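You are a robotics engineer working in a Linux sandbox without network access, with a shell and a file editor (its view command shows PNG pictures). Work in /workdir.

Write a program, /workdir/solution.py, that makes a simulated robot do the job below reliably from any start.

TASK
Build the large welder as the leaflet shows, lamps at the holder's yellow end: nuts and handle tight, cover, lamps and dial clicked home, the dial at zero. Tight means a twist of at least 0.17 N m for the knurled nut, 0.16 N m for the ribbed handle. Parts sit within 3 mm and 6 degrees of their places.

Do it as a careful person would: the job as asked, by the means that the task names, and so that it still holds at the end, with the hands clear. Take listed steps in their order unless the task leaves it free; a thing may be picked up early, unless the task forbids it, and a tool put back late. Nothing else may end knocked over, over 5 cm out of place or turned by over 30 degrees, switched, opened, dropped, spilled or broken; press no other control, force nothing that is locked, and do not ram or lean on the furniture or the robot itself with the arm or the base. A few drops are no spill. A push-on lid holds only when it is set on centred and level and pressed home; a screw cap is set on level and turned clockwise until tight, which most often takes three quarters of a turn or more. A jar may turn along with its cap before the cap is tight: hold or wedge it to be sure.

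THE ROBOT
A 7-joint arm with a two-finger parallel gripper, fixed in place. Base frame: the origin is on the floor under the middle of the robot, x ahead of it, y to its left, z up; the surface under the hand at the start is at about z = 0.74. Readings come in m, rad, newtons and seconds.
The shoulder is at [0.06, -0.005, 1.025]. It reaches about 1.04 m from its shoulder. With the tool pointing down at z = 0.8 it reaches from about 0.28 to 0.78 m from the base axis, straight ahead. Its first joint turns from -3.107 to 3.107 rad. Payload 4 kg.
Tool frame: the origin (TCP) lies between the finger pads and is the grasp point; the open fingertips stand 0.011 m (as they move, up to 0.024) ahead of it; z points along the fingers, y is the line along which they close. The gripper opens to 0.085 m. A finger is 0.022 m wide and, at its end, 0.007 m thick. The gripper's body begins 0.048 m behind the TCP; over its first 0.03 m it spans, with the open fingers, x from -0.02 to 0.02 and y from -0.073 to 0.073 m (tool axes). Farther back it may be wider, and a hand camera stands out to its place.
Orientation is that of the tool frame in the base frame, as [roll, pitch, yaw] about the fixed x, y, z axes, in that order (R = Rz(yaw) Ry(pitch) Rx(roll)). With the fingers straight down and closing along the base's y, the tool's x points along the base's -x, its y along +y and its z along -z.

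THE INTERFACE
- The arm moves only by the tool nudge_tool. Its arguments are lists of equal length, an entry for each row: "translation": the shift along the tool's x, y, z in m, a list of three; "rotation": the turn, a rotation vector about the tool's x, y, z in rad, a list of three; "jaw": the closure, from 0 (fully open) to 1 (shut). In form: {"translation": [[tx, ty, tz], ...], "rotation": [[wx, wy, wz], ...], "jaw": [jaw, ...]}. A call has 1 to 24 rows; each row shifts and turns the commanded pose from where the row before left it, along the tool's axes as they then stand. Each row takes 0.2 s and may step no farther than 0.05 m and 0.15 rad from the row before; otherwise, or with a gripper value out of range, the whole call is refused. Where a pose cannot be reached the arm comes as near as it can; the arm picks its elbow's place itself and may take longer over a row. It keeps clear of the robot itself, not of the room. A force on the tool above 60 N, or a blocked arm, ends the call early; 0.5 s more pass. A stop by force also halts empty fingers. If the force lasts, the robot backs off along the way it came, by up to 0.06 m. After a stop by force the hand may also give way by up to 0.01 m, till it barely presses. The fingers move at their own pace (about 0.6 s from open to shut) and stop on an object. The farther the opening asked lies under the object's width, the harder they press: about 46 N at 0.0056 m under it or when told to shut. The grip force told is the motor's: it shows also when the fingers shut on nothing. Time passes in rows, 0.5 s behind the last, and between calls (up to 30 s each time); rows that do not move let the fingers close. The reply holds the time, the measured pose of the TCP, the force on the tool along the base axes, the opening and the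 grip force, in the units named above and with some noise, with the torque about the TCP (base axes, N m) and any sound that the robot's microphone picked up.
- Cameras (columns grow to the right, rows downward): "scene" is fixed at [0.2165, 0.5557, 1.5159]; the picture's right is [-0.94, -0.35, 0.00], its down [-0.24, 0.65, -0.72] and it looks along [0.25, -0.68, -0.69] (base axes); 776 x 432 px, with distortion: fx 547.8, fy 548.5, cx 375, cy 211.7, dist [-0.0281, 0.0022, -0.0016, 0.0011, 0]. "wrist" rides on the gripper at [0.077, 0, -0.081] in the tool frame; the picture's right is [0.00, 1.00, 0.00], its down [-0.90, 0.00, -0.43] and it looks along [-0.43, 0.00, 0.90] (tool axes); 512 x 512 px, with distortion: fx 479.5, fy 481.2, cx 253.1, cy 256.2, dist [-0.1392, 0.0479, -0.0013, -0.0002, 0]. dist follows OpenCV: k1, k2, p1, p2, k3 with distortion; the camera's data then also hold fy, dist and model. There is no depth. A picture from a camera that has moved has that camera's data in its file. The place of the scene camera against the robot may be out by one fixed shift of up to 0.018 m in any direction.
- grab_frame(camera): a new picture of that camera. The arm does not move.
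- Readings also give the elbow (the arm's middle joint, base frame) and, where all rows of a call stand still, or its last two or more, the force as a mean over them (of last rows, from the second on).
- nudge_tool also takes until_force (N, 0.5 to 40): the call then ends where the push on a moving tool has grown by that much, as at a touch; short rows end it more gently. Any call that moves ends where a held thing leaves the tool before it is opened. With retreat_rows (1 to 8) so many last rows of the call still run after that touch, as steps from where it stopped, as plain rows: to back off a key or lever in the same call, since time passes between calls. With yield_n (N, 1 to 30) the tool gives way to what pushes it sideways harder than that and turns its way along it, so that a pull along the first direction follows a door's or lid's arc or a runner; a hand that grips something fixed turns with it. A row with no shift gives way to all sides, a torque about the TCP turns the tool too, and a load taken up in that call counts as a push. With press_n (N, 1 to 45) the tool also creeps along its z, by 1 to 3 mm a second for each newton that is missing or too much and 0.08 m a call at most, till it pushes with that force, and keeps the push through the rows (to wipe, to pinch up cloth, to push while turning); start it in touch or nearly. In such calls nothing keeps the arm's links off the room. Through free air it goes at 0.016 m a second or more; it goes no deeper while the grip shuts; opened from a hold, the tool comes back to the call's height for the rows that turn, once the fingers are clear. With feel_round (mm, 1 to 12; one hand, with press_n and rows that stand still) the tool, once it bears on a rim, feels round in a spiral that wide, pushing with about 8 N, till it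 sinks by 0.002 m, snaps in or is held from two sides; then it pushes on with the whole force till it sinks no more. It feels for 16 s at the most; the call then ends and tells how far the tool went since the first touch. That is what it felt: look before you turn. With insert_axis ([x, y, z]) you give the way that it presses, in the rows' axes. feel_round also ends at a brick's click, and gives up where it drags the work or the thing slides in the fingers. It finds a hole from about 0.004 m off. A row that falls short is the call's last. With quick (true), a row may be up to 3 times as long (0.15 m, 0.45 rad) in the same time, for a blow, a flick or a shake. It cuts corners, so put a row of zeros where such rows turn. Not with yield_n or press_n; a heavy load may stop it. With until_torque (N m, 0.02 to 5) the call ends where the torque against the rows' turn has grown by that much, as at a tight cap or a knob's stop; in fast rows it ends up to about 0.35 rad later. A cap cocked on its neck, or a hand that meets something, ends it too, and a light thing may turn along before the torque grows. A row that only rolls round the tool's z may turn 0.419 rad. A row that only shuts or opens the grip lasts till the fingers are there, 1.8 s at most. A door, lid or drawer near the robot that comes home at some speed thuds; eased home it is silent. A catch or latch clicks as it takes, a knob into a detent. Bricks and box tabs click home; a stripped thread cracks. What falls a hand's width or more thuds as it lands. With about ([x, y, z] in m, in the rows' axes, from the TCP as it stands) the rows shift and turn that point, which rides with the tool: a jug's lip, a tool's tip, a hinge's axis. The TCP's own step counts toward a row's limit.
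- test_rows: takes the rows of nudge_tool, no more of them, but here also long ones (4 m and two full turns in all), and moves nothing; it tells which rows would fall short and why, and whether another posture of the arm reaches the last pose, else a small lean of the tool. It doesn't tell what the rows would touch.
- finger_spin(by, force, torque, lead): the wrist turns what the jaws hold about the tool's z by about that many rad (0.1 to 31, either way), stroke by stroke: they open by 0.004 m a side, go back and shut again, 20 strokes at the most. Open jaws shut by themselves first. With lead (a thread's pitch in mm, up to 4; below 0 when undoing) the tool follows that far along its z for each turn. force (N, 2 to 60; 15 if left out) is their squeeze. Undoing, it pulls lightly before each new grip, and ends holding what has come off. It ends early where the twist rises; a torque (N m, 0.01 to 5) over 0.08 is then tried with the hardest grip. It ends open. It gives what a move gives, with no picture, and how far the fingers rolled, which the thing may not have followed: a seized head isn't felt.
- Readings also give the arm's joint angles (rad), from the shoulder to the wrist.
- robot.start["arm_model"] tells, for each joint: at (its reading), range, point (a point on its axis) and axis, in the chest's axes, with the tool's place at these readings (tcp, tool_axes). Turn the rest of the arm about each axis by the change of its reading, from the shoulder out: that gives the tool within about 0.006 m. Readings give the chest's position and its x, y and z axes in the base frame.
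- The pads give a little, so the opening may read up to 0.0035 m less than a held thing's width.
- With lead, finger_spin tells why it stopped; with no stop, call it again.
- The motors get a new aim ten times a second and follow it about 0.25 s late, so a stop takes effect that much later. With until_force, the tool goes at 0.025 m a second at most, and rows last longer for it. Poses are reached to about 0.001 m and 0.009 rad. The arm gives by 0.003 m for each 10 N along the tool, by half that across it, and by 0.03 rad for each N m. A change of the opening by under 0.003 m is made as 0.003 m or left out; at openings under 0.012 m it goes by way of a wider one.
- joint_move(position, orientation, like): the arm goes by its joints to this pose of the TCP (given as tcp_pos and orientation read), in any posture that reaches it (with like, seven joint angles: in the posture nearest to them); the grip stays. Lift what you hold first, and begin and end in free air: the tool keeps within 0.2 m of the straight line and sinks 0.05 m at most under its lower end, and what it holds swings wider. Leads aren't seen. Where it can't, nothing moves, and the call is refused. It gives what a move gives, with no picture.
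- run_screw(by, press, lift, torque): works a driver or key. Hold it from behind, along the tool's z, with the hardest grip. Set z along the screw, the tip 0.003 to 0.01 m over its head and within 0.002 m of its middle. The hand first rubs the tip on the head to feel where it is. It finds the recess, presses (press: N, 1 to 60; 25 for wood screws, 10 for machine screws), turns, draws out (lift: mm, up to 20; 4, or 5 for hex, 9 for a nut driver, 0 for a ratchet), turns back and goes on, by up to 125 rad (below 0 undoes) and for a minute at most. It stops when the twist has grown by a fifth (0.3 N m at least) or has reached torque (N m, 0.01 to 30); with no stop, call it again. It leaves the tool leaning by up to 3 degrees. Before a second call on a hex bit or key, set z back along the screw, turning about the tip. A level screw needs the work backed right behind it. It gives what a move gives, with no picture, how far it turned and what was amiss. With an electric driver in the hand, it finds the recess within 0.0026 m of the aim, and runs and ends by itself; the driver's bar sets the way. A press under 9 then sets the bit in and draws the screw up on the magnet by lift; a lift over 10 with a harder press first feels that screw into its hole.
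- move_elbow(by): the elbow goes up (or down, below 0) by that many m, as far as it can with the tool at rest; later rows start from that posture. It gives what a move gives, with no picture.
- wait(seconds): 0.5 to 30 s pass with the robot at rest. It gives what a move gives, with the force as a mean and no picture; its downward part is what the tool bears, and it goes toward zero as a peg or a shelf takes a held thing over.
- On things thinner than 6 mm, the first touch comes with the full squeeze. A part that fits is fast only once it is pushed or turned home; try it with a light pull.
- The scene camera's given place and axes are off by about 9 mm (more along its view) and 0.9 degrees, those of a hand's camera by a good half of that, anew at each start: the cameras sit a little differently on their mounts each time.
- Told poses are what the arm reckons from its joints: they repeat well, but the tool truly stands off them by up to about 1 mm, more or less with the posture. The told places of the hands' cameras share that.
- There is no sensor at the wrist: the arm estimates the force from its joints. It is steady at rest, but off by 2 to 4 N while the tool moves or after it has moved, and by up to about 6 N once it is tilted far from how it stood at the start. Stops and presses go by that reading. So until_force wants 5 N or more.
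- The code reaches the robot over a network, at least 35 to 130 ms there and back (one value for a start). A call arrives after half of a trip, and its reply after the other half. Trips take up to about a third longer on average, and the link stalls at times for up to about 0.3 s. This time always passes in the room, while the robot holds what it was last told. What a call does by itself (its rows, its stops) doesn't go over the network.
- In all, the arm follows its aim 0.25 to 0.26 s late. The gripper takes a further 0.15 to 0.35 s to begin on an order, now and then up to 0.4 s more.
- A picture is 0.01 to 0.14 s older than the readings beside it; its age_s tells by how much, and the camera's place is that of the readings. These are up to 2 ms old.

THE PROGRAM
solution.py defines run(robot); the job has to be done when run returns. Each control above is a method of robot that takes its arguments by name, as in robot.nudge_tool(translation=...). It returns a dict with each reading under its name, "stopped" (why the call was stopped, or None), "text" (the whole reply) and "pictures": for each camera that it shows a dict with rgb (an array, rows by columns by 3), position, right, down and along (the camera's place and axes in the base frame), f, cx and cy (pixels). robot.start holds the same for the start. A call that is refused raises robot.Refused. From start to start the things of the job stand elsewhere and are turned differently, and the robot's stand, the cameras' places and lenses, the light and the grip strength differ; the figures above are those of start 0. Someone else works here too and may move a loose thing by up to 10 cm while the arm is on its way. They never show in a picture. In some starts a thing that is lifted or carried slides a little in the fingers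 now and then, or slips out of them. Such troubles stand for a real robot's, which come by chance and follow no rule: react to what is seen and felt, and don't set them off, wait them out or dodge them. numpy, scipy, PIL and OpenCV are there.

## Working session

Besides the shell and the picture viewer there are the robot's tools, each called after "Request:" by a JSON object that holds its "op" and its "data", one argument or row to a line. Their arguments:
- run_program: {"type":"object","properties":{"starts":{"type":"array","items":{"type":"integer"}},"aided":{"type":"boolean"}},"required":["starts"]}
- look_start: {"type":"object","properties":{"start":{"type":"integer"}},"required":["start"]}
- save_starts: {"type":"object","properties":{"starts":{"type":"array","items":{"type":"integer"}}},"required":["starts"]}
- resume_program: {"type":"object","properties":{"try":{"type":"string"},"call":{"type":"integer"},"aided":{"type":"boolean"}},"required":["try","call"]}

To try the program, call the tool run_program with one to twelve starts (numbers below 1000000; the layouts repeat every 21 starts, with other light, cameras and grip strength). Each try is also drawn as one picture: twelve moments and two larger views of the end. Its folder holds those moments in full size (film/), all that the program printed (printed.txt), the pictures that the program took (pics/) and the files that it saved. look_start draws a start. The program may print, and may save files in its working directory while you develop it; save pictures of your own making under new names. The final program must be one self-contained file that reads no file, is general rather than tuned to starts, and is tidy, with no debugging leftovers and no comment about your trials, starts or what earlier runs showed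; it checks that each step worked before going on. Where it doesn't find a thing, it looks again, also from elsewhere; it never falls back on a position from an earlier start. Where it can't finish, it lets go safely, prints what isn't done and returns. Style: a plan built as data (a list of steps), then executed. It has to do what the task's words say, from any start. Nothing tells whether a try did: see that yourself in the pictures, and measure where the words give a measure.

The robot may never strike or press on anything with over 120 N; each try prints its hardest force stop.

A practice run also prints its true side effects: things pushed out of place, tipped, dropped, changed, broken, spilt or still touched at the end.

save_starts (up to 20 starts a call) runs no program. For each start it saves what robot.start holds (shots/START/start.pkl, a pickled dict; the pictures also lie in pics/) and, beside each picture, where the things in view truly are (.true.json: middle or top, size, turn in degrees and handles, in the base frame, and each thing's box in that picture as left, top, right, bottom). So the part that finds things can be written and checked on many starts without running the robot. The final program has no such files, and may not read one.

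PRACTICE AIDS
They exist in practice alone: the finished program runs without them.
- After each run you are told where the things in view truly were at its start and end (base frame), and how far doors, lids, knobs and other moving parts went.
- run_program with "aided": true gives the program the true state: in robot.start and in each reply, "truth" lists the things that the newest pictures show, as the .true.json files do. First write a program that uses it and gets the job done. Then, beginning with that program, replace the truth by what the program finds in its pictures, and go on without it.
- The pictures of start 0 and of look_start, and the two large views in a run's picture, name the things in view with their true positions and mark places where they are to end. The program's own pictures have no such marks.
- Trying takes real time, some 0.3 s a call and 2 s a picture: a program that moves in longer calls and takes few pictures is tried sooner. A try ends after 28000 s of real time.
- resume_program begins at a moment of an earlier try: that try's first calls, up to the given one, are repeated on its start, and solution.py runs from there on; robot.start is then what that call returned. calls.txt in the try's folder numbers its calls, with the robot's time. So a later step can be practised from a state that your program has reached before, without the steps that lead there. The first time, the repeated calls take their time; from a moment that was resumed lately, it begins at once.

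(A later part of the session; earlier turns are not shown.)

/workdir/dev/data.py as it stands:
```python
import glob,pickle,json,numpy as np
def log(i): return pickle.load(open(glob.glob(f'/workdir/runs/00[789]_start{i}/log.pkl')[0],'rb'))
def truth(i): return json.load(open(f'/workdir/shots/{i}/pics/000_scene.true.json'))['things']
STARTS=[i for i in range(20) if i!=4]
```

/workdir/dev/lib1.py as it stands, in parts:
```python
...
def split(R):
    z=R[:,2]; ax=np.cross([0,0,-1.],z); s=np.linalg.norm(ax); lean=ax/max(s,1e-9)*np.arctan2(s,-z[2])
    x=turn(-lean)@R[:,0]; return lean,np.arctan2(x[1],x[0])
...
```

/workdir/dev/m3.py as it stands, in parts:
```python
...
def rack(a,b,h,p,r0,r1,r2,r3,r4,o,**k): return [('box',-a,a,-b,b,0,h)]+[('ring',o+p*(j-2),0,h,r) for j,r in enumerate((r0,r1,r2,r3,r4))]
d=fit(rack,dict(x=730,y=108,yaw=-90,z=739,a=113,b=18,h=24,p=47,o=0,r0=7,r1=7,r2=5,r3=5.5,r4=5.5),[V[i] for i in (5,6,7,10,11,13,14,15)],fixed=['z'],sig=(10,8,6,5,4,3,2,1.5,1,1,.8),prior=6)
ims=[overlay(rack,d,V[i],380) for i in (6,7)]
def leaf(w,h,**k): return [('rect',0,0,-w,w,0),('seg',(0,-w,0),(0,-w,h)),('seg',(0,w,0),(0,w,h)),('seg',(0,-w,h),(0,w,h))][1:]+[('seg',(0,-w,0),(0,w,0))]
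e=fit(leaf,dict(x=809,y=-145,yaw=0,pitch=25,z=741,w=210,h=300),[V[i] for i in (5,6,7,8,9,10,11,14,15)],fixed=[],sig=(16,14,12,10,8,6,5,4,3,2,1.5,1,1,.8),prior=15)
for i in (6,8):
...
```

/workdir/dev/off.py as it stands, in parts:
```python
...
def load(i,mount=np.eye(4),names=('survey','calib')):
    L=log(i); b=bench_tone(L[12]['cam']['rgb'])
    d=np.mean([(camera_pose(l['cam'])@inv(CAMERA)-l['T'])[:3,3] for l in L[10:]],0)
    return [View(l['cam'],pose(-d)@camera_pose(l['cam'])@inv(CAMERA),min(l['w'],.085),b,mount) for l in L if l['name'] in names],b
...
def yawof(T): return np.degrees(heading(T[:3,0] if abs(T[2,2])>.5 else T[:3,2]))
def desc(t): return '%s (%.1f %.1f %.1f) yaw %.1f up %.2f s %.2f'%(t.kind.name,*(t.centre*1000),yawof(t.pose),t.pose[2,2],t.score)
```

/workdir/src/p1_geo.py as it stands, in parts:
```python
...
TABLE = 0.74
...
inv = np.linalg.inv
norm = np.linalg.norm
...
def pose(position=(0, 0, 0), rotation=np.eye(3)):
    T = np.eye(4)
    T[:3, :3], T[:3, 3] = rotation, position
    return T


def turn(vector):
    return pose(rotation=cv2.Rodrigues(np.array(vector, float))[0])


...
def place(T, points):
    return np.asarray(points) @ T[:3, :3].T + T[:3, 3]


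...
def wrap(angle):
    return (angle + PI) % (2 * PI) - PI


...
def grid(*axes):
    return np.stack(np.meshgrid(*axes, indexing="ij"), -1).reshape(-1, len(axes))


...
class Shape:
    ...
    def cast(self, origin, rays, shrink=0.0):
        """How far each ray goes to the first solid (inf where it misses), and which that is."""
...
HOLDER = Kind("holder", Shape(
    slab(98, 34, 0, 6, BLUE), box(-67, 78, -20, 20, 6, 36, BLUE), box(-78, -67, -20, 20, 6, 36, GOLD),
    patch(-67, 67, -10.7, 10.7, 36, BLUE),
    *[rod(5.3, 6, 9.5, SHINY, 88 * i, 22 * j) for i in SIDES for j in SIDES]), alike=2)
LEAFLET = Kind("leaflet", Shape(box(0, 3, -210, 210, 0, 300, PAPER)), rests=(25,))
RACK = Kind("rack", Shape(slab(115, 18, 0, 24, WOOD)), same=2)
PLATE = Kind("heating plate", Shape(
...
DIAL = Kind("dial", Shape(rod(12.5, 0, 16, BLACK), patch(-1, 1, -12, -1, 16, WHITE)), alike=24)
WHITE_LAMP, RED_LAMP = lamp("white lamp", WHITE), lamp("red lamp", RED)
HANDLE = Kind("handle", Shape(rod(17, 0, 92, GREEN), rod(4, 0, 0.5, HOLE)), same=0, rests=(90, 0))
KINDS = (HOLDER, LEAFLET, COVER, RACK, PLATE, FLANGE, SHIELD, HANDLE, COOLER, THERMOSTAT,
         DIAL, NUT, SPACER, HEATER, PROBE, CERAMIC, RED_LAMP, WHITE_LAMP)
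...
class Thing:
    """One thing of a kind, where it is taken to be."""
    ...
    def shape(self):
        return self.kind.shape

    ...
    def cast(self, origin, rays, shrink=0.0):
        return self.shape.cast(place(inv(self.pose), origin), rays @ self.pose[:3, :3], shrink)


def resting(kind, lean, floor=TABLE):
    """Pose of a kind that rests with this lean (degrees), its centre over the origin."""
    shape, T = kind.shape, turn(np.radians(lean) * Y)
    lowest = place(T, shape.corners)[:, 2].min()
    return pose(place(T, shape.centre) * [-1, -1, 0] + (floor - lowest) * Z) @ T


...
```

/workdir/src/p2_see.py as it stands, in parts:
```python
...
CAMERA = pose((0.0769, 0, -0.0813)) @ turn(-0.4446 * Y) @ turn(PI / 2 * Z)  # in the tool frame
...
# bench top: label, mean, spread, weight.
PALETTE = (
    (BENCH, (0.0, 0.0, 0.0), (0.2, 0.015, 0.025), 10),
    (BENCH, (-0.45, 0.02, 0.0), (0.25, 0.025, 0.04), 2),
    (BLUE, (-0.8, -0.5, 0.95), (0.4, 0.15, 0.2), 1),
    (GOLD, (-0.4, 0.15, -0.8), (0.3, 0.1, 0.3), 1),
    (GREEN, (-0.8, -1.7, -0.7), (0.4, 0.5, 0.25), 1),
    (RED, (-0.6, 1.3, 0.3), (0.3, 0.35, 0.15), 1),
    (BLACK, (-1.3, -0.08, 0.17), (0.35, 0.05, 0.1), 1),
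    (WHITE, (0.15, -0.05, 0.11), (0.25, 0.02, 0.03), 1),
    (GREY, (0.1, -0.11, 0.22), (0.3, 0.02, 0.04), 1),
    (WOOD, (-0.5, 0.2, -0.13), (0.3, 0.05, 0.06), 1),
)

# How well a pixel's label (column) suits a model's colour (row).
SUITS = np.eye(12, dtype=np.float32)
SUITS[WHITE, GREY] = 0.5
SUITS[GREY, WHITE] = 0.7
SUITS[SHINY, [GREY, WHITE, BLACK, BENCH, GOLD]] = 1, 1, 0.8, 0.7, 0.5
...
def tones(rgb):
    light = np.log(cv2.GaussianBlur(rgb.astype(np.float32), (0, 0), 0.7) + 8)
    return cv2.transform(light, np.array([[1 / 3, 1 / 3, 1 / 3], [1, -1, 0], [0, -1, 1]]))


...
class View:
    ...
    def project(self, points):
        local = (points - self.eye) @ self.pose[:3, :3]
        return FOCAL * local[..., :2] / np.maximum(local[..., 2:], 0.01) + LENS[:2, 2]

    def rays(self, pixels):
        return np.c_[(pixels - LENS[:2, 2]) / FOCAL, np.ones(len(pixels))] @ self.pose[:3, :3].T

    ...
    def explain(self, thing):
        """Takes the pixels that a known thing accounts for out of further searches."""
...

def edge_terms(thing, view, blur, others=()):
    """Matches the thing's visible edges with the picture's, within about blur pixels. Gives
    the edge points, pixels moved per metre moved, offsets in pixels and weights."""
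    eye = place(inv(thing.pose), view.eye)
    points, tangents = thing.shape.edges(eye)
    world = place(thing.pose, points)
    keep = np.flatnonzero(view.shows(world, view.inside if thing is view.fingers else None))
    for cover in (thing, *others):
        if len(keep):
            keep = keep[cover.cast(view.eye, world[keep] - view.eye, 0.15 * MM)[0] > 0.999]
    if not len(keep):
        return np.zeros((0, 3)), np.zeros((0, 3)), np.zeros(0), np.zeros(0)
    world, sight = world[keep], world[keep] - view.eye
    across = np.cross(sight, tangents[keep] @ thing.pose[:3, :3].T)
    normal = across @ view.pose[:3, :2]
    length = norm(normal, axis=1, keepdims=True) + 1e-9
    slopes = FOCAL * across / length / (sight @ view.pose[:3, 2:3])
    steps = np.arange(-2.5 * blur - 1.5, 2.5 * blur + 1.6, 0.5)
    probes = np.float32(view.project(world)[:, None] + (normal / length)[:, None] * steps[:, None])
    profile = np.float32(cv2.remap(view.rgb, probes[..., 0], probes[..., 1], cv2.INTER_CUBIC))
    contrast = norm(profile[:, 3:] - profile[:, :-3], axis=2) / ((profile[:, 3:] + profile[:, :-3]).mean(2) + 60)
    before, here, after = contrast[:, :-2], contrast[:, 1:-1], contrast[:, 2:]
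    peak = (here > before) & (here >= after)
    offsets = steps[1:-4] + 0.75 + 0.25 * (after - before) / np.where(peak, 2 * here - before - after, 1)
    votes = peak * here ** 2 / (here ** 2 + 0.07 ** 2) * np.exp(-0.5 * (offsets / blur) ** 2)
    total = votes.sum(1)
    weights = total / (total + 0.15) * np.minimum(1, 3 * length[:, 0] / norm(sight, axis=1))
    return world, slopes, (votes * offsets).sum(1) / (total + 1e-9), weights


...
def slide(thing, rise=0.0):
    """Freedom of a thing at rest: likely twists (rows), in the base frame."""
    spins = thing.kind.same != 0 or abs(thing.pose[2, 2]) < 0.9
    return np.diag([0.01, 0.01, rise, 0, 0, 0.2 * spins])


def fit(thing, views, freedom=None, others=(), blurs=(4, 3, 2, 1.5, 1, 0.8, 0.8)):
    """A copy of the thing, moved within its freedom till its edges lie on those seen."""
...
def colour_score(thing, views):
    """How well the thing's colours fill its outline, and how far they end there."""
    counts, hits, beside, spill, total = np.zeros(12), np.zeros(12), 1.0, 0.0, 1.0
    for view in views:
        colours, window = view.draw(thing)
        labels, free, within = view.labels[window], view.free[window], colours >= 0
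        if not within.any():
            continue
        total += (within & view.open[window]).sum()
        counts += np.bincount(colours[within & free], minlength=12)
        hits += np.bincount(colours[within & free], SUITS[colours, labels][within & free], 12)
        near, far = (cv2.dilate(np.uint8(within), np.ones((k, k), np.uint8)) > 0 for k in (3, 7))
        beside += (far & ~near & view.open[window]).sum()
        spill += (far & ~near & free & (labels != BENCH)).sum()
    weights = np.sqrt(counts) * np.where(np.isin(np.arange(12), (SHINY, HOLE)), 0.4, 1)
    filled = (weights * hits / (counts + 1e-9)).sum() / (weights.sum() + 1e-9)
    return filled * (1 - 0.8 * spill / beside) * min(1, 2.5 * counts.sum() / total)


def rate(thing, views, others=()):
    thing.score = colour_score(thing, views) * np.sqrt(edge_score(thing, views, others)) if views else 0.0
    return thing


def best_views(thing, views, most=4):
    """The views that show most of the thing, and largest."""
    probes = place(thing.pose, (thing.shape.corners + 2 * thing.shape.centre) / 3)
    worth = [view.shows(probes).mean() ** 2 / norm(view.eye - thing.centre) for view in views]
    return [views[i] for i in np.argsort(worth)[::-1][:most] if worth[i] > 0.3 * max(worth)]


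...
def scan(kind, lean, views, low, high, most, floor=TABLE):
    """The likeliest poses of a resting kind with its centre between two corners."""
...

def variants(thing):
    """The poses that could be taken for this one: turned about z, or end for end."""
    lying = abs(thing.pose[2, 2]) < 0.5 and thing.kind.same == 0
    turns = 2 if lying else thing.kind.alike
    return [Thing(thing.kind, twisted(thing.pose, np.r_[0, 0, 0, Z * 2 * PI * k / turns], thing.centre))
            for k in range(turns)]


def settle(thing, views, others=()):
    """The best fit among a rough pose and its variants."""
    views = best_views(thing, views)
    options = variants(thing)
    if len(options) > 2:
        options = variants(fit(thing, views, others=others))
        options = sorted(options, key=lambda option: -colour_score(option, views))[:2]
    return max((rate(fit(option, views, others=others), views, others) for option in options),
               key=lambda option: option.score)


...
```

View /workdir/view/a.png

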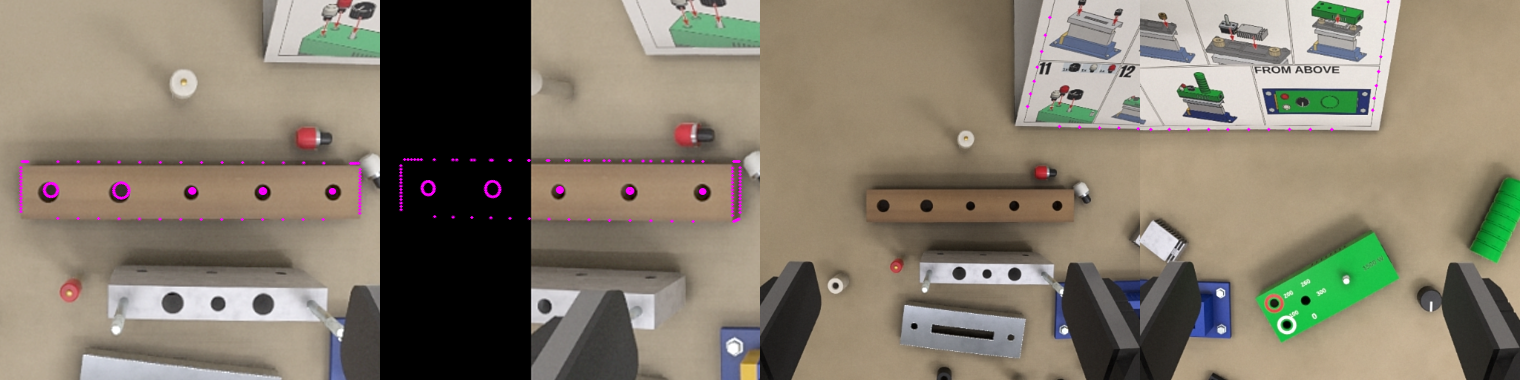

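```bash
cd /workdir/dev; sed -i 's/sig=(10,8,6,5,4,3,2,1.5,1,1,.8),prior=6/sig=(2,2,1.5,1.5,1,1,.8,.8),prior=6/; s/x=730,y=108,yaw=-90,z=739,a=113,b=18,h=24,p=47,o=0/x=726,y=110,yaw=-90,z=739,a=115,b=17,h=24,p=48,o=0/; s/x=809,y=-145,yaw=0,pitch=25,z=741,w=210,h=300/x=812,y=-151,yaw=0,pitch=30,z=741,w=210,h=300/; s/sig=(16,14,12,10,8,6,5,4,3,2,1.5,1,1,.8)/sig=(3,3,2,1.5,1,1,.8)/' m3.py; python3 m3.py
cat > t6.py <<'EOF'
from off import *
import json
Ms=pickle.load(open('mounts2.pkl','rb'))
def search(kind,views,low,high,known,floor=TABLE,least=0.42):
    found=[]
    for lean in kind.rests:
        for g in scan(kind,lean,views,low,high,kind.count+2,floor):
            near=[k for k in known if norm(k.centre-g.centre)<.15+k.shape.radius]
            t=settle(g,views,near); t.guess=g; found.append(t)
    return sorted(found,key=lambda t:-t.score)
out={}
for i in [int(a) for a in sys.argv[1:]] or STARTS:
    V,b=load(i,Ms[i][0]); h=Thing(HOLDER,Ms[i][1]); known=[h]; t0=time.time()
    for v in V: v.explain(h)
    low,high=h.centre+[-.29,-.54,0],h.centre+[.37,.54,0]; s=''
    for kind in KINDS[1:]:
        F=search(kind,V,low,high,known); n=0; s+=' | '+kind.name[:7]
        for t in F:
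            if any(k.kind is kind and norm(k.centre-t.centre)<kind.shape.radius for k in known): continue
            if n<kind.count:
                known.append(t); n+=1; s+=' %.2f'%t.score
                for v in V: v.explain(t)
            else: s+=' (%.2f)'%t.score; break
    print(i,'%.0fs'%(time.time()-t0),s); out[i]=[(k.kind.name,k.pose,k.score) for k in known]
    for g in truth(i):
        c=np.array(g['centre']); k=min(known,key=lambda k:norm(k.centre-c)); d=(k.centre-c)*1000
        if norm(d)>2.2 or k.kind.name.split()[-1] not in g['name']: print('    ',g['name'],c*1000,g['yaw'],g['tilt'],'->',desc(k))
    pickle.dump(out[i],open(f'found{i}.pkl','wb'))
EOF
sed -i 's/0, 300, PAPER)), rests=(25,))/0, 297, PAPER)), rests=(30,))/; s/RACK = Kind("rack", Shape(slab(115, 18, 0, 24, WOOD)), same=2)/RACK = Kind("rack", Shape(slab(115, 17, 0, 24, WOOD), *[spot(5.5, 24, HOLE, 48 * i) for i in range(-2, 3)]), same=2)/' ../src/p1_geo.py; python3 t6.py 0 1 2
```

```text
rack x=725.76 y=109.50 yaw=-90.04 a=115.01 b=18.01 h=23.70 p=47.99 o=-0.03 r0=6.61 r1=6.53 r2=4.35 r3=5.06 r4=5.02
leaf x=814.72 y=-152.77 yaw=-0.57 pitch=28.82 z=740.57? w=210.37 h=300.00?
0 10s  | leaflet 0.18 (0.17) | cover 0.72 | rack 0.65 | heating 0.61 (0.09) | mountin 0.08 (0.03) | heat sh 0.83 | handle 0.86 | cooler 0.81 | thermos 0.60 (0.07) | dial 0.35 (0.28) | knurled 0.81 0.80 (0.00) | short s 0.59 0.54 (0.29) | cartrid 0.64 0.61 (0.36) | tempera 0.57 (0.35) | ceramic 0.66 0.63 (0.41) | red lam 0.61 (0.22) | white l 0.66 (0.29)
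     mounting flange [ 440. -151.  747.] 150.0 0 -> thermostat (527.6 -45.5 759.5) yaw 87.7 up 1.00 s 0.60
1 8s  | leaflet 0.19 (0.17) | cover 0.74 | rack 0.75 | heating 0.75 (0.25) | mountin 0.21 (0.18) | heat sh 0.82 (0.23) | handle 0.83 (0.20) | cooler 0.80 (0.20) | thermos 0.72 (0.14) | dial 0.65 (0.39) | knurled 0.79 0.78 | short s 0.66 0.38 (0.00) | cartrid 0.65 0.62 (0.45) | tempera 0.36 (0.00) | ceramic 0.61 0.58 (0.54) | red lam 0.42 (0.28) | white l 0.47 (0.33)
     temperature probe [ 520. -247.  770.] -161.0 0 -> temperature probe (519.4 -248.5 764.0) yaw 0.0 up 1.00 s 0.36
     short spacer [ 640. -198.  747.] -46.0 0 -> cartridge heater (643.2 -262.4 772.0) yaw 0.0 up 1.00 s 0.65
     mounting flange [ 471. -454.  747.] -75.0 0 -> knurled nut (477.4 -590.7 746.3) yaw 0.0 up 1.00 s 0.78
     finned cooler [ 650. -569.  748.] -10.0 0 -> cooler (648.8 -570.9 747.5) yaw -9.6 up 1.00 s 0.80
     red panel lamp [ 643. -192.  762.] -177.0 90 -> cartridge heater (643.2 -262.4 772.0) yaw 0.0 up 1.00 s 0.65
2 8s  | leaflet 0.19 (0.07) | cover 0.72 | rack 0.75 | heating 0.62 (0.26) | mountin 0.21 (0.12) | heat sh 0.81 (0.34) | handle 0.81 (0.22) | cooler 0.63 (0.34) | thermos 0.61 (0.21) | dial 0.63 (0.40) | knurled 0.79 0.78 | short s 0.63 0.62 (0.41) | cartrid 0.62 0.57 (0.52) | tempera 0.56 (0.35) | ceramic 0.64 0.45 (0.44) | red lam 0.58 (0.41) | white l 0.36 (0.33)
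     mounting flange [ 469. -323.  747.] -145.0 0 -> thermostat (349.9 -414.7 759.5) yaw 133.7 up 1.00 s 0.61
     finned cooler [ 747. -472.  748.] -65.0 0 -> cooler (743.8 -464.6 747.5) yaw 115.3 up 1.00 s 0.63
     red panel lamp [725.  12. 766.] -90.0 0 -> red lamp (723.0 11.1 752.0) yaw 0.0 up 1.00 s 0.58
```

```bash
cd /workdir/dev; sed -i 's/slab(115, 17, 0, 24, WOOD), \*\[spot(5.5, 24, HOLE, 48 \* i) for i in range(-2, 3)\]), same=2)/\n    slab(115, 18, 0, 24, WOOD), *[spot(r, 24, HOLE, 48 * i - 96) for i, r in enumerate((6.6, 6.6, 4.4, 5, 5))]), alike=2)/; s/rests=(30,))/rests=(29,))/' ../src/p1_geo.py
cat > t7.py <<'EOF'
from off import *
Ms=pickle.load(open('mounts2.pkl','rb'))
def kind_of(n):
    for k in KINDS:
        if all(w in n for w in k.name.split()): return k
S={}
for i in STARTS:
    V,b=load(i,Ms[i][0]); h=Thing(HOLDER,Ms[i][1]); known=[h]
    for g in truth(i):
        k=kind_of(g['name'])
        if k is None or g['tilt']: continue
        T=pose((*g['centre'][:2],0))@turn(np.radians(g['yaw'])*Z)@resting(k,0,g['foot_top_z'][0])
        t=Thing(k,T); known.append(fit(t,best_views(t,V),blurs=(2,1.5,1,1)))
    low,high=h.centre+[-.29,-.54,0],h.centre+[.37,.54,0]
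    for k,l in ((RACK,0),(HANDLE,90),(RED_LAMP,90),(WHITE_LAMP,90),(DIAL,0)):
        F=[settle(g,V) for g in scan(k,l,V,low,high,2)]; F=[f for f in F if f.score>.58]
        if F: known.append(F[0])
    for v in V:
        tn=tones(v.rgb)-b; px=grid(np.arange(0,SIZE,2),np.arange(0,SIZE,2))[:,::-1]; depth=np.full(len(px),np.inf); lab=np.full(len(px),-1)
        for t in known:
            c=v.project(t.centre); r=t.shape.radius*FOCAL/max((t.centre-v.eye)@v.pose[:3,2]-t.shape.radius,.05)*1.4; m=np.flatnonzero(norm(px-c,axis=1)<r)
            if not len(m): continue
            d,s=t.cast(v.eye,v.rays(px[m])); w=d<depth[m]; 
            P=place(inv(t.pose),v.eye+v.rays(px[m])[w]*d[w,None]); top=abs(P[:,2]-t.shape.high[s[w],2])<2e-4
            depth[m[w]]=d[w]; lab[m[w]]=(KINDS.index(t.kind)*12+t.shape.colour[s[w]])*2+top
        lab=lab.reshape(SIZE//2,-1).astype(np.float32); k=np.ones((3,3),np.uint8); pure=(cv2.erode(lab,k)==cv2.dilate(lab,k))&v.open[::2,::2]
        near=cv2.dilate(np.uint8(lab>=0),np.ones((9,9),np.uint8))>0
        for l in np.unique(lab[pure]):
            x=tn[::2,::2][pure&(lab==l)&near]; S.setdefault(int(l),[]).append(x[::max(1,len(x)//60)])
S={l:np.vstack(x) for l,x in S.items()}; pickle.dump(S,open('tones.pkl','wb'))
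names='BENCH BLUE GOLD GREEN RED BLACK WHITE GREY WOOD SHINY HOLE PAPER'.split()
for l in sorted(S,key=lambda l:(l//2%12 if l>=0 else -1,l)):
    x=S[l]
    if len(x)<150: continue
    q=np.percentile(x,[3,50,97],axis=0)
    print('%-10s %-5s %d %6d'%((KINDS[l//24].kind if 0 else KINDS[l//24].name[:10]) if l>=0 else 'bench',names[l//2%12] if l>=0 else '',l%2,len(x)),q[:,0],q[:,1],q[:,2])
EOF
time python3 t7.py
```

```text
bench            1  18576 [-0.79 -0.19  0.09] [-0.03 -0.    0.02] [-0.04 -0.    0.04]
holder     BLUE  0  11232 [-1.5  -0.98 -0.69] [-0.83 -0.6  -0.4 ] [0.93 1.04 1.13]
holder     BLUE  1  13753 [-1.95 -0.65 -0.27] [-0.84 -0.36 -0.17] [0.56 0.88 1.32]
holder     GOLD  0   7822 [-1.01 -0.73 -0.39] [0.13 0.17 0.21] [-1.09 -0.69 -0.31]
holder     GOLD  1  14102 [-0.29 -0.09  0.11] [0.09 0.13 0.15] [-1.25 -0.98 -0.42]
knurled nu GOLD  0    930 [-1.09 -0.82 -0.58] [0.17 0.21 0.24] [-0.87 -0.74 -0.5 ]
knurled nu GOLD  1   5159 [-0.4  -0.12  0.41] [-0.1   0.1   0.13] [-0.6  -0.53 -0.27]
temperatur GOLD  0   1944 [-1.74 -0.77 -0.47] [-0.65  0.16  0.24] [-0.75 -0.36  0.83]
cover      GREEN 0  10834 [-1.55 -0.97 -0.44] [-1.93 -0.99 -0.27] [-0.88 -0.66 -0.22]
cover      GREEN 1  11241 [-0.98 -0.75  0.04] [-2.62 -2.17 -0.71] [-0.84 -0.8  -0.28]
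handle     GREEN 0   4308 [-1.42 -0.95 -0.51] [-2.83 -2.34 -1.16] [-0.92 -0.83 -0.66]
handle     GREEN 1   1777 [-1.37 -0.84 -0.45] [-2.02 -1.2  -0.62] [-0.91 -0.74 -0.47]
cover      RED   1   1829 [-0.62 -0.42  0.14] [-0.01  1.18  1.46] [-0.11  0.26  0.38]
temperatur RED   0   1777 [-1.27 -0.92 -0.6 ] [0.9  1.27 1.74] [0.07 0.25 0.97]
temperatur RED   1   1623 [-0.74 -0.49 -0.21] [0.77 1.18 1.36] [0.13 0.31 0.37]
red lamp   RED   0   1636 [-1.05 -0.58 -0.13] [0.84 1.28 1.44] [0.19 0.32 0.39]
red lamp   RED   1    202 [-1.18 -0.5  -0.04] [0.84 1.12 1.35] [0.08 0.29 0.36]
mounting f BLACK 0   2946 [-1.83 -1.52 -1.09] [-0.11 -0.05  0.02] [0.03 0.13 0.23]
mounting f BLACK 1   7400 [-1.12 -0.64 -0.38] [-0.13 -0.11 -0.08] [0.22 0.25 0.27]
thermostat BLACK 0   3512 [-1.88 -1.43 -0.82] [-0.06  0.    0.06] [-0.07  0.03  0.16]
dial       BLACK 0    632 [-1.73 -1.42 -1.09] [-0.08 -0.02  0.03] [-0.05  0.03  0.1 ]
dial       BLACK 1   3056 [-1.07 -0.93 -0.77] [-0.11 -0.08 -0.06] [0.16 0.19 0.23]
short spac BLACK 0   3092 [-1.81 -1.47 -1.05] [-0.04  0.    0.05] [-0.06  0.02  0.09]
short spac BLACK 1   2524 [-1.44 -0.95 -0.46] [-0.11 -0.08  0.99] [0.14 0.2  0.3 ]
red lamp   BLACK 0    859 [-1.65 -1.1  -0.57] [-0.11 -0.07  0.04] [0.05 0.19 0.24]
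white lamp BLACK 0    330 [-1.37 -0.9  -0.35] [-0.11 -0.09 -0.04] [0.1  0.2  0.23]
cover      WHITE 1   1993 [0.4  0.51 0.64] [-0.19 -0.11 -0.09] [0.1  0.17 0.19]
cartridge  WHITE 0   4856 [-0.19  0.04  0.27] [-0.07 -0.05 -0.01] [0.02 0.1  0.16]
cartridge  WHITE 1   6959 [0.15 0.39 0.53] [-0.08 -0.07 -0.05] [0.09 0.13 0.15]
ceramic sp WHITE 0   5709 [-0.58 -0.21  0.09] [-0.05 -0.03  0.01] [-0.    0.07  0.1 ]
ceramic sp WHITE 1   2681 [0.28 0.42 0.56] [-0.08 -0.07 -0.07] [0.12 0.14 0.15]
white lamp WHITE 0    472 [-0.06  0.38  0.59] [-0.1  -0.09 -0.06] [0.12 0.16 0.17]
heating pl GREY  0   9662 [-0.77 -0.2   0.08] [-0.06 -0.04  0.01] [0.01 0.11 0.16]
heating pl GREY  1   6672 [0.05 0.29 0.48] [-0.11 -0.09 -0.08] [0.19 0.21 0.22]
heat shiel GREY  1   7889 [-0.31  0.08  0.67] [-0.14 -0.12 -0.1 ] [0.17 0.21 0.25]
cooler     GREY  1   7235 [0.18 0.36 0.58] [-0.11 -0.1  -0.08] [0.19 0.21 0.22]
thermostat GREY  1   8256 [-0.37  0.04  0.63] [-0.14 -0.12 -0.1 ] [0.17 0.21 0.26]
rack       WOOD  0   9827 [-1.38 -1.02 -0.72] [0.12 0.16 0.2 ] [-0.18 -0.12 -0.07]
rack       WOOD  1   9857 [-0.44 -0.27 -0.11] [0.11 0.13 0.15] [-0.14 -0.11 -0.06]
holder     SHINY 1  13220 [-0.12  0.31  0.65] [-0.16 -0.13 -0.1 ] [0.13 0.18 0.26]
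cover      SHINY 0    575 [-0.07  0.24  0.59] [-0.19 -0.14 -0.12] [0.1  0.17 0.19]
cover      SHINY 1    356 [0.13 0.33 0.68] [-0.26 -0.14 -0.11] [0.04 0.14 0.2 ]
heating pl SHINY 0   3360 [-0.27 -0.    0.54] [-0.14 -0.1  -0.03] [-0.01  0.13  0.2 ]
heating pl SHINY 1    304 [0.01 0.34 0.59] [-0.14 -0.12 -0.04] [0.04 0.15 0.19]
heat shiel SHINY 0   3134 [-0.73 -0.46 -0.23] [-0.03 -0.01  0.01] [-0.02  0.01  0.06]
cooler     SHINY 0   4856 [-1.51 -0.7  -0.21] [-0.07 -0.03  0.02] [0.02 0.11 0.17]
thermostat SHINY 0   1432 [-0.56 -0.19  0.1 ] [-0.16 -0.09 -0.05] [0.   0.1  0.32]
thermostat SHINY 1    319 [0.01 0.37 0.59] [-0.14 -0.12 -0.09] [0.11 0.17 0.2 ]
knurled nu SHINY 1    230 [-2.25 -1.47 -1.04] [0.03 0.17 0.38] [-1.12 -0.4   0.01]
short spac SHINY 1   1189 [-2.67 -1.84 -0.43] [-0.11  0.    1.17] [-0.1   0.05  0.35]
cartridge  SHINY 0   8120 [-0.77 -0.36 -0.16] [-0.1  -0.    0.03] [-0.05  0.01  0.48]
ceramic sp SHINY 1   1038 [-2.07 -0.99 -0.33] [-0.07 -0.04  0.02] [-0.01  0.07  0.13]
red lamp   SHINY 0    207 [-1.5  -0.52  0.32] [-0.1   0.18  1.12] [-0.02  0.19  0.26]
cover      HOLE  1   4544 [-2.82 -2.41 -1.38] [-1.65 -0.27 -0.01] [-0.92 -0.09  0.16]
rack       HOLE  1   3945 [-2.44 -1.85 -1.11] [0.02 0.13 0.26] [-0.2  -0.03  0.14]
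heating pl HOLE  1   2916 [-1.42 -1.07 -0.65] [-0.12 -0.09 -0.06] [0.17 0.21 0.24]
mounting f HOLE  1    736 [-2.47 -1.36 -0.89] [-0.12 -0.03  0.02] [0.03 0.09 0.26]
heat shiel HOLE  1   7068 [-2.15 -0.94 -0.37] [-0.13 -0.02  0.03] [-0.02  0.07  0.29]
cooler     HOLE  1    161 [-1.32 -0.67  0.15] [-0.1  -0.07 -0.  ] [0.09 0.19 0.23]
real	1m18.402s
user	1m44.380s
sys	0m0.376s
```

```bash
cd /workdir/src; python3 - <<'EOF'
s=open('p2_see.py').read()
i=s.index('PALETTE = ('); j=s.index('# How well a pixel')
s=s[:i]+'''PALETTE = (
    (BENCH, (-0.1, 0.0, 0.0), (0.2, 0.012, 0.02), 10),
    (BENCH, (-0.55, 0.005, -0.01), (0.2, 0.02, 0.035), 2),
    (BLUE, (-0.85, -0.5, 0.95), (0.35, 0.18, 0.2), 2),
    (GOLD, (-0.35, 0.14, -0.65), (0.35, 0.06, 0.25), 1),
    (GREEN, (-0.85, -1.7, -0.72), (0.35, 0.7, 0.18), 2),
    (RED, (-0.65, 1.15, 0.27), (0.3, 0.35, 0.1), 1),
    (BLACK, (-0.78, -0.1, 0.22), (0.22, 0.022, 0.04), 1),
    (BLACK, (-1.55, -0.02, 0.07), (0.35, 0.06, 0.09), 2),
    (WHITE, (0.4, -0.075, 0.135), (0.13, 0.016, 0.024), 0.5),
    (WHITE, (-0.08, -0.042, 0.088), (0.2, 0.018, 0.03), 0.5),
    (GREY, (0.2, -0.11, 0.21), (0.26, 0.02, 0.026), 1),
    (WOOD, (-0.27, 0.13, -0.11), (0.14, 0.025, 0.035), 0.5),
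    (WOOD, (-1.0, 0.16, -0.12), (0.25, 0.035, 0.045), 0.5),
)

'''+s[j:]
s=s.replace('''def variants(thing):''','''def search(kinds, views, low, high, known):
    """Finds one thing for each entry of kinds, with its centre between two corners. The best
    match is taken first and its pixels are then no longer free for the others."""
    options = []
    for kind in dict.fromkeys(kinds):
        floors = (TABLE, TABLE + 0.012) if kind.shape.radius < 0.035 else (TABLE,)
        for lean, floor in itertools.product(kind.rests, floors):
            for guess in scan(kind, lean, views, low, high, kinds.count(kind) + 1 + (floor == TABLE), floor):
                if colour_score(guess, best_views(guess, views, 2)) > 0.15:
                    options.append(settle(guess, views, beside(guess, known)))
    wanted, found = list(kinds), []
    while options:
        best = max(options, key=lambda option: option.score)
        if best.score < LEAST_SCORE:
            break
        found.append(best)
        wanted.remove(best.kind)
        for view in views:
            view.explain(best)
        options = [option for option in options if option.kind in wanted and not overlap(option, best)]
        for option in beside(best, options, 0.04):
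            rate(option, best_views(option, views), beside(option, known + found))
    return found


def beside(thing, things, gap=0.08):
    return [other for other in things if other is not thing and other.distance([thing.centre])[0] < thing.shape.radius + gap]


def overlap(one, other):
    return min(one.distance([other.centre])[0], other.distance([one.centre])[0]) < 0


def variants(thing):''')
s=s.replace('''    options = variants(thing)
    if len(options) > 2:
        options = variants(fit(thing, views, others=others))
        options = sorted(options, key=lambda option: -colour_score(option, views))[:2]
    return max((rate(fit(option, views, others=others), views, others) for option in options),
               key=lambda option: option.score)
''','''    freedom = slide(thing, rise=0.004 if len(views) > 1 and thing.shape.radius < 0.035 else 0.0005)
    options = variants(thing)
    if len(options) > 2:
        options = variants(fit(thing, views, freedom, others))
        options = sorted(options, key=lambda option: -colour_score(option, views))[:2]
    return max((rate(fit(option, views, freedom, others), views, others) for option in options),
               key=lambda option: option.score)
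''')
s=s.replace('''def edge_terms(''','''LEAST_SCORE = 0.3


def edge_terms(''',1)
s=s.replace("    counts, hits, beside, spill, total =","    counts, hits, margin, spill, total =").replace("        beside += (far","        margin += (far").replace("spill / beside","spill / margin")
open('p2_see.py','w').write(s)
s=open('p1_geo.py').read()
s=s.replace('''@ self.pose[:3, :3], shrink)
''','''@ self.pose[:3, :3], shrink)

    def distance(self, points):
        return self.shape.distance(place(inv(self.pose), points))
''')
open('p1_geo.py','w').write(s)
EOF
cd ../dev; cat > t6.py <<'EOF'
from off import *
import json
Ms=pickle.load(open('mounts2.pkl','rb'))
for i in [int(a) for a in sys.argv[1:]] or STARTS:
    V,b=load(i,Ms[i][0]); h=Thing(HOLDER,Ms[i][1]); known=[h]; t0=time.time()
    for v in V: v.explain(h)
    low,high=h.centre+[-.29,-.54,0],h.centre+[.37,.54,0]
    for kinds in (KINDS[1:8],KINDS[8:]):
        want=[k for k in kinds for _ in range(k.count)]; known+=search(want,V,low,high,known)
    miss=[k.name for k in KINDS if sum(t.kind is k for t in known)<k.count]
    print(i,'%.0fs'%(time.time()-t0),'MISS',miss,' '.join('%s %.2f'%(t.kind.name[:7],t.score) for t in known[1:] if t.score<.56))
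    for g in truth(i):
        c=np.array(g['centre']); k=min(known,key=lambda k:norm(k.centre-c)); d=(k.centre-c)*1000
        dy=abs(wrap(np.radians(g['yaw']-yawof(k.pose))*max(1,k.kind.same)))*(k.kind.same>0)
        if norm(d)>2.6 or k.kind.name.split()[-1] not in g['name'] or dy>.1: print('    ',g['name'],c*1000,g['yaw'],g['tilt'],'->',desc(k))
    pickle.dump([(k.kind.name,k.pose,k.score) for k in known],open(f'found{i}.pkl','wb'))
EOF
export OMP_NUM_THREADS=1 OPENBLAS_NUM_THREADS=1; (python3 t6.py 0 1 2 3 5 6 7 8 9 > o1.txt 2>&1 &  python3 t6.py 10 11 12 13 14 15 16 17 18 19 > o2.txt 2>&1; wait); cat o1.txt o2.txt
```

```text
0 13s MISS ['leaflet'] 
1 12s MISS ['leaflet'] red lam 0.56 short s 0.44 tempera 0.38
     temperature probe [ 520. -247.  770.] -161.0 0 -> temperature probe (519.4 -248.5 763.5) yaw 0.0 up 1.00 s 0.38
     short spacer [ 640. -198.  747.] -46.0 0 -> red lamp (643.2 -193.1 761.3) yaw -61.1 up 0.00 s 0.56
     long-spindle thermostat [ 712. -230.  759.] -27.0 0 -> thermostat (712.8 -231.8 770.8) yaw -27.4 up 1.00 s 0.70
     finned cooler [ 650. -569.  748.] -10.0 0 -> cooler (648.4 -570.9 746.9) yaw -9.5 up 1.00 s 0.81
2 12s MISS ['leaflet'] 
     temperature probe [ 761. -171.  764.] 70.0 0 -> temperature probe (761.5 -170.5 775.9) yaw 0.0 up 1.00 s 0.65
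     ceramic spacer [410.  52. 752.] -142.0 0 -> ceramic spacer (411.9 52.4 763.4) yaw 0.0 up 1.00 s 0.62
     red panel lamp [725.  12. 766.] -90.0 0 -> red lamp (724.2 11.4 757.7) yaw 0.0 up 1.00 s 0.59
3 13s MISS ['leaflet'] short s 0.36
     temperature probe [355. -45. 764.] -162.0 0 -> temperature probe (356.1 -45.7 766.3) yaw 0.0 up 1.00 s 0.57
     ceramic spacer [745.   6. 752.] -49.0 0 -> ceramic spacer (746.5 7.1 763.8) yaw 0.0 up 1.00 s 0.67
     short spacer [ 365. -184.  747.] -130.0 0 -> cartridge heater (465.3 -163.6 773.3) yaw 0.0 up 1.00 s 0.66
5 13s MISS [] leaflet 0.37 cooler 0.47 dial 0.42 tempera 0.38
     temperature probe [ 519. -253.  770.] 84.0 0 -> temperature probe (518.7 -251.4 764.9) yaw 0.0 up 1.00 s 0.38
     finned cooler [ 437. -119.  748.] -126.0 0 -> cooler (444.3 -113.8 756.9) yaw 47.0 up 1.00 s 0.47
6 13s MISS ['leaflet'] heating 0.53 tempera 0.53
7 12s MISS ['leaflet'] cover 0.38 tempera 0.52 ceramic 0.39
     cartridge heater [483.  28. 772.] -5.0 0 -> temperature probe (447.5 74.0 765.2) yaw 0.0 up 1.00 s 0.52
     ceramic spacer [743.  21. 752.] -11.0 0 -> cartridge heater (741.8 19.1 772.0) yaw 0.0 up 1.00 s 0.62
     long-spindle thermostat [ 724. -414.  759.] 42.0 0 -> thermostat (723.5 -414.6 759.8) yaw -137.4 up 1.00 s 0.61
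     large welder cover [ 561. -460.  760.] -120.0 0 -> cover (555.3 -460.6 759.4) yaw -111.5 up 1.00 s 0.38
8 12s MISS ['leaflet'] tempera 0.54
9 14s MISS ['leaflet'] 
10 13s MISS ['leaflet'] tempera 0.51
     cartridge heater [578. 248. 772.] 63.0 0 -> cartridge heater (576.5 248.2 774.4) yaw 0.0 up 1.00 s 0.61
     temperature probe [449. 163. 764.] 100.0 0 -> temperature probe (448.1 162.3 767.5) yaw 0.0 up 1.00 s 0.51
     finned cooler [ 866. -475.  748.] 54.0 0 -> cooler (864.9 -472.2 750.1) yaw 54.2 up 1.00 s 0.79
11 13s MISS ['leaflet'] ceramic 0.47
     finned cooler [ 417. -179.  748.] -70.0 0 -> cooler (418.1 -182.4 746.3) yaw -69.9 up 1.00 s 0.66
12 12s MISS ['leaflet'] tempera 0.54
13 12s MISS ['leaflet', 'thermostat'] ceramic 0.55 tempera 0.54
     ceramic spacer [646. 159. 752.] -80.0 0 -> ceramic spacer (647.6 158.4 761.8) yaw 0.0 up 1.00 s 0.55
     long-spindle thermostat [ 645. -487.  759.] -58.0 0 -> handle (659.1 -389.2 755.3) yaw 35.7 up 0.00 s 0.80
14 12s MISS ['leaflet'] 
     temperature probe [682. 268. 764.] 55.0 0 -> temperature probe (682.2 268.3 775.9) yaw 0.0 up 1.00 s 0.61
15 13s MISS ['leaflet', 'red lamp'] 
     cartridge heater [721. 282. 772.] -142.0 0 -> cartridge heater (720.7 279.9 773.6) yaw 0.0 up 1.00 s 0.72
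     cartridge heater [611.  21. 772.] 179.0 0 -> cartridge heater (609.8 19.8 774.5) yaw 0.0 up 1.00 s 0.67
     red panel lamp [580. 131. 752.] 159.0 180 -> short spacer (603.7 138.8 748.0) yaw 0.0 up 1.00 s 0.73
16 13s MISS ['leaflet'] tempera 0.54 cartrid 0.50 red lam 0.50 ceramic 0.44
     red panel lamp [742. -63. 748.] -76.0 90 -> red lamp (741.7 -62.6 744.5) yaw 103.5 up 0.00 s 0.50
     white panel lamp [ 706. -148.  748.] 56.0 90 -> white lamp (700.1 -149.5 748.9) yaw -52.5 up 0.00 s 0.56
17 13s MISS ['leaflet'] heating 0.35
     large heating plate [665.  -2. 805.] -89.0 0 -> heating plate (669.8 -1.8 805.1) yaw 86.4 up 1.00 s 0.35
     temperature probe [472.  11. 764.] -73.0 0 -> temperature probe (472.3 11.2 775.9) yaw 0.0 up 1.00 s 0.67
     finned cooler [ 712. -214.  748.] 78.0 0 -> cooler (709.1 -212.3 752.6) yaw 77.2 up 1.00 s 0.64
     red panel lamp [725. -38. 766.] -90.0 0 -> red lamp (724.2 -39.9 752.0) yaw 0.0 up 1.00 s 0.59
18 13s MISS ['leaflet'] cartrid 0.39
     cartridge heater [575. -58. 778.] 121.0 0 -> holder (600.6 -139.2 758.2) yaw -90.0 up 1.00 s 0.00
19 11s MISS ['leaflet'] 
     ceramic spacer [781. 111. 752.] 89.0 0 -> ceramic spacer (780.9 111.8 762.0) yaw 0.0 up 1.00 s 0.62
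     long-spindle thermostat [ 744. -148.  759.] 143.0 0 -> thermostat (746.0 -148.5 758.5) yaw -37.4 up 1.00 s 0.70
     finned cooler [ 750. -306.  748.] 29.0 0 -> cooler (744.9 -309.0 746.8) yaw -150.8 up 1.00 s 0.62
     large welder cover [ 560. -311.  760.] 64.0 0 -> cover (563.8 -306.4 759.2) yaw 65.6 up 1.00 s 0.57
```

```bash
cd /workdir
df -h /workdir | tail -1; du -sh runs; python3 - <<'EOF'
import pickle,cv2,numpy as np,glob
L=pickle.load(open('runs/007_start0/log.pkl','rb')); f=sorted(glob.glob('runs/007_start0/pics/*wrist.png')); print(f[:3],len(f),len(L))
print(abs(cv2.imread(f[1])[:,:,::-1].astype(int)-L[0]['cam']['rgb']).max())
s=pickle.load(open('shots/4/start.pkl','rb')); print(s['joint angles'],s['tcp_pos'],s['elbow'])
for i in range(20):
    s=pickle.load(open(f'shots/{i}/start.pkl','rb')); print(i,s['joint angles'],s['tcp_pos'])
EOF
cat runs/008_start4/printed.txt | tail -12; head -5 runs/007_start0/calls.txt
```

```text
/dev/vda        252G  2.0G   80G   3% /
549M	runs
['runs/007_start0/pics/000_wrist.png', 'runs/007_start0/pics/004_wrist.png', 'runs/007_start0/pics/006_wrist.png'] 17 16
0
[2.201, -0.74, 1.503, 1.676, 0.74, 1.538, 2.388] [0.4603, -0.0002, 1.0247] [0.234, -0.2191, 1.3401]
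0 [-0.035, 0.23, 0.476, 1.518, -0.106, 1.419, -2.625] [0.4318, -0.1576, 1.0765]
1 [-1.15, 0.288, 0.03, 1.653, -0.009, 1.199, -1.962] [0.2216, -0.3803, 1.0053]
2 [-0.531, 0.433, -1.213, 1.424, 0.403, 1.557, 2.487] [0.4481, 0.102, 1.0981]
3 [-0.01, 0.246, 0.663, 1.466, -0.15, 1.478, -2.466] [0.4153, -0.1984, 1.093]
4 [2.201, -0.74, 1.503, 1.676, 0.74, 1.538, 2.388] [0.4603, -0.0002, 1.0247]
5 [-0.358, 0.431, -1.052, 1.607, 0.382, 1.328, 2.393] [0.4361, 0.1448, 1.0267]
6 [-0.775, 0.269, 0.035, 1.733, -0.01, 1.14, -2.328] [0.3368, -0.2856, 0.9896]
7 [0.414, 0.524, 0.78, 1.452, -0.372, 1.316, -2.749] [0.5429, -0.0316, 0.9962]
8 [-0.536, 0.614, -0.927, 1.395, 0.49, 1.372, 2.744] [0.5436, -0.0037, 1.0028]
9 [-1.033, 0.264, 0.079, 1.611, -0.021, 1.267, -2.025] [0.2494, -0.3643, 1.027]
10 [-0.382, 0.62, -0.956, 1.379, 0.504, 1.4, 2.574] [0.5377, 0.0744, 1.0099]
11 [-1.129, 0.291, -0.002, 1.449, 0.0, 1.4, -2.014] [0.246, -0.3887, 1.0654]
12 [-0.815, 0.625, -1.555, 1.433, 0.628, 1.674, 2.478] [0.4598, 0.0126, 1.0966]
13 [-0.401, 0.288, 0.34, 1.401, -0.096, 1.468, -2.403] [0.4056, -0.2587, 1.0849]
14 [-0.942, 0.274, 0.016, 1.494, -0.003, 1.374, -2.185] [0.3056, -0.3435, 1.0588]
15 [-0.904, 0.26, 0.035, 1.417, -0.009, 1.466, -2.204] [0.3125, -0.3364, 1.0884]
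16 [0.052, 0.497, 0.705, 1.381, -0.319, 1.379, -2.491] [0.5133, -0.1786, 1.0219]
17 [-0.098, 0.326, -0.668, 1.632, 0.211, 1.255, 2.531] [0.4323, 0.1573, 1.019]
18 [0.466, 0.471, -0.227, 1.328, 0.103, 1.353, 2.45] [0.4649, 0.2816, 1.0238]
19 [0.775, 0.291, -0.021, 1.635, 0.005, 1.215, 2.346] [0.3514, 0.2963, 1.009]
  File "solution.py", line 76, in run
    if abs(A.q[2])>0.35: A.jm(T)
                         ~~~~^^^
  File "solution.py", line 57, in jm
    s.last=s.r.joint_move(position=T[:3,3].tolist(),orientation=Ro.from_matrix(T[:3,:3]).as_euler('xyz').tolist(),like=ik(T).tolist()); s.aim=T
           ~~~~~~~~~~~~~~^^^^^^^^^^^^^^^^^^^^^^^^^^^^^^^^^^^^^^^^^^^^^^^^^^^^^^^^^^^^^^^^^^^^^^^^^^^^^^^^^^^^^^^^^^^^^^^^^^^^^^^^^^^^^
           ~~~~~~~~~~~~^^
Refused: it found no way there; nothing moved
1 5.4 s nudge_tool
2 6.1 s nudge_tool
3 6.1 s grab_frame
4 8.1 s nudge_tool
5 8.1 s grab_frame
```

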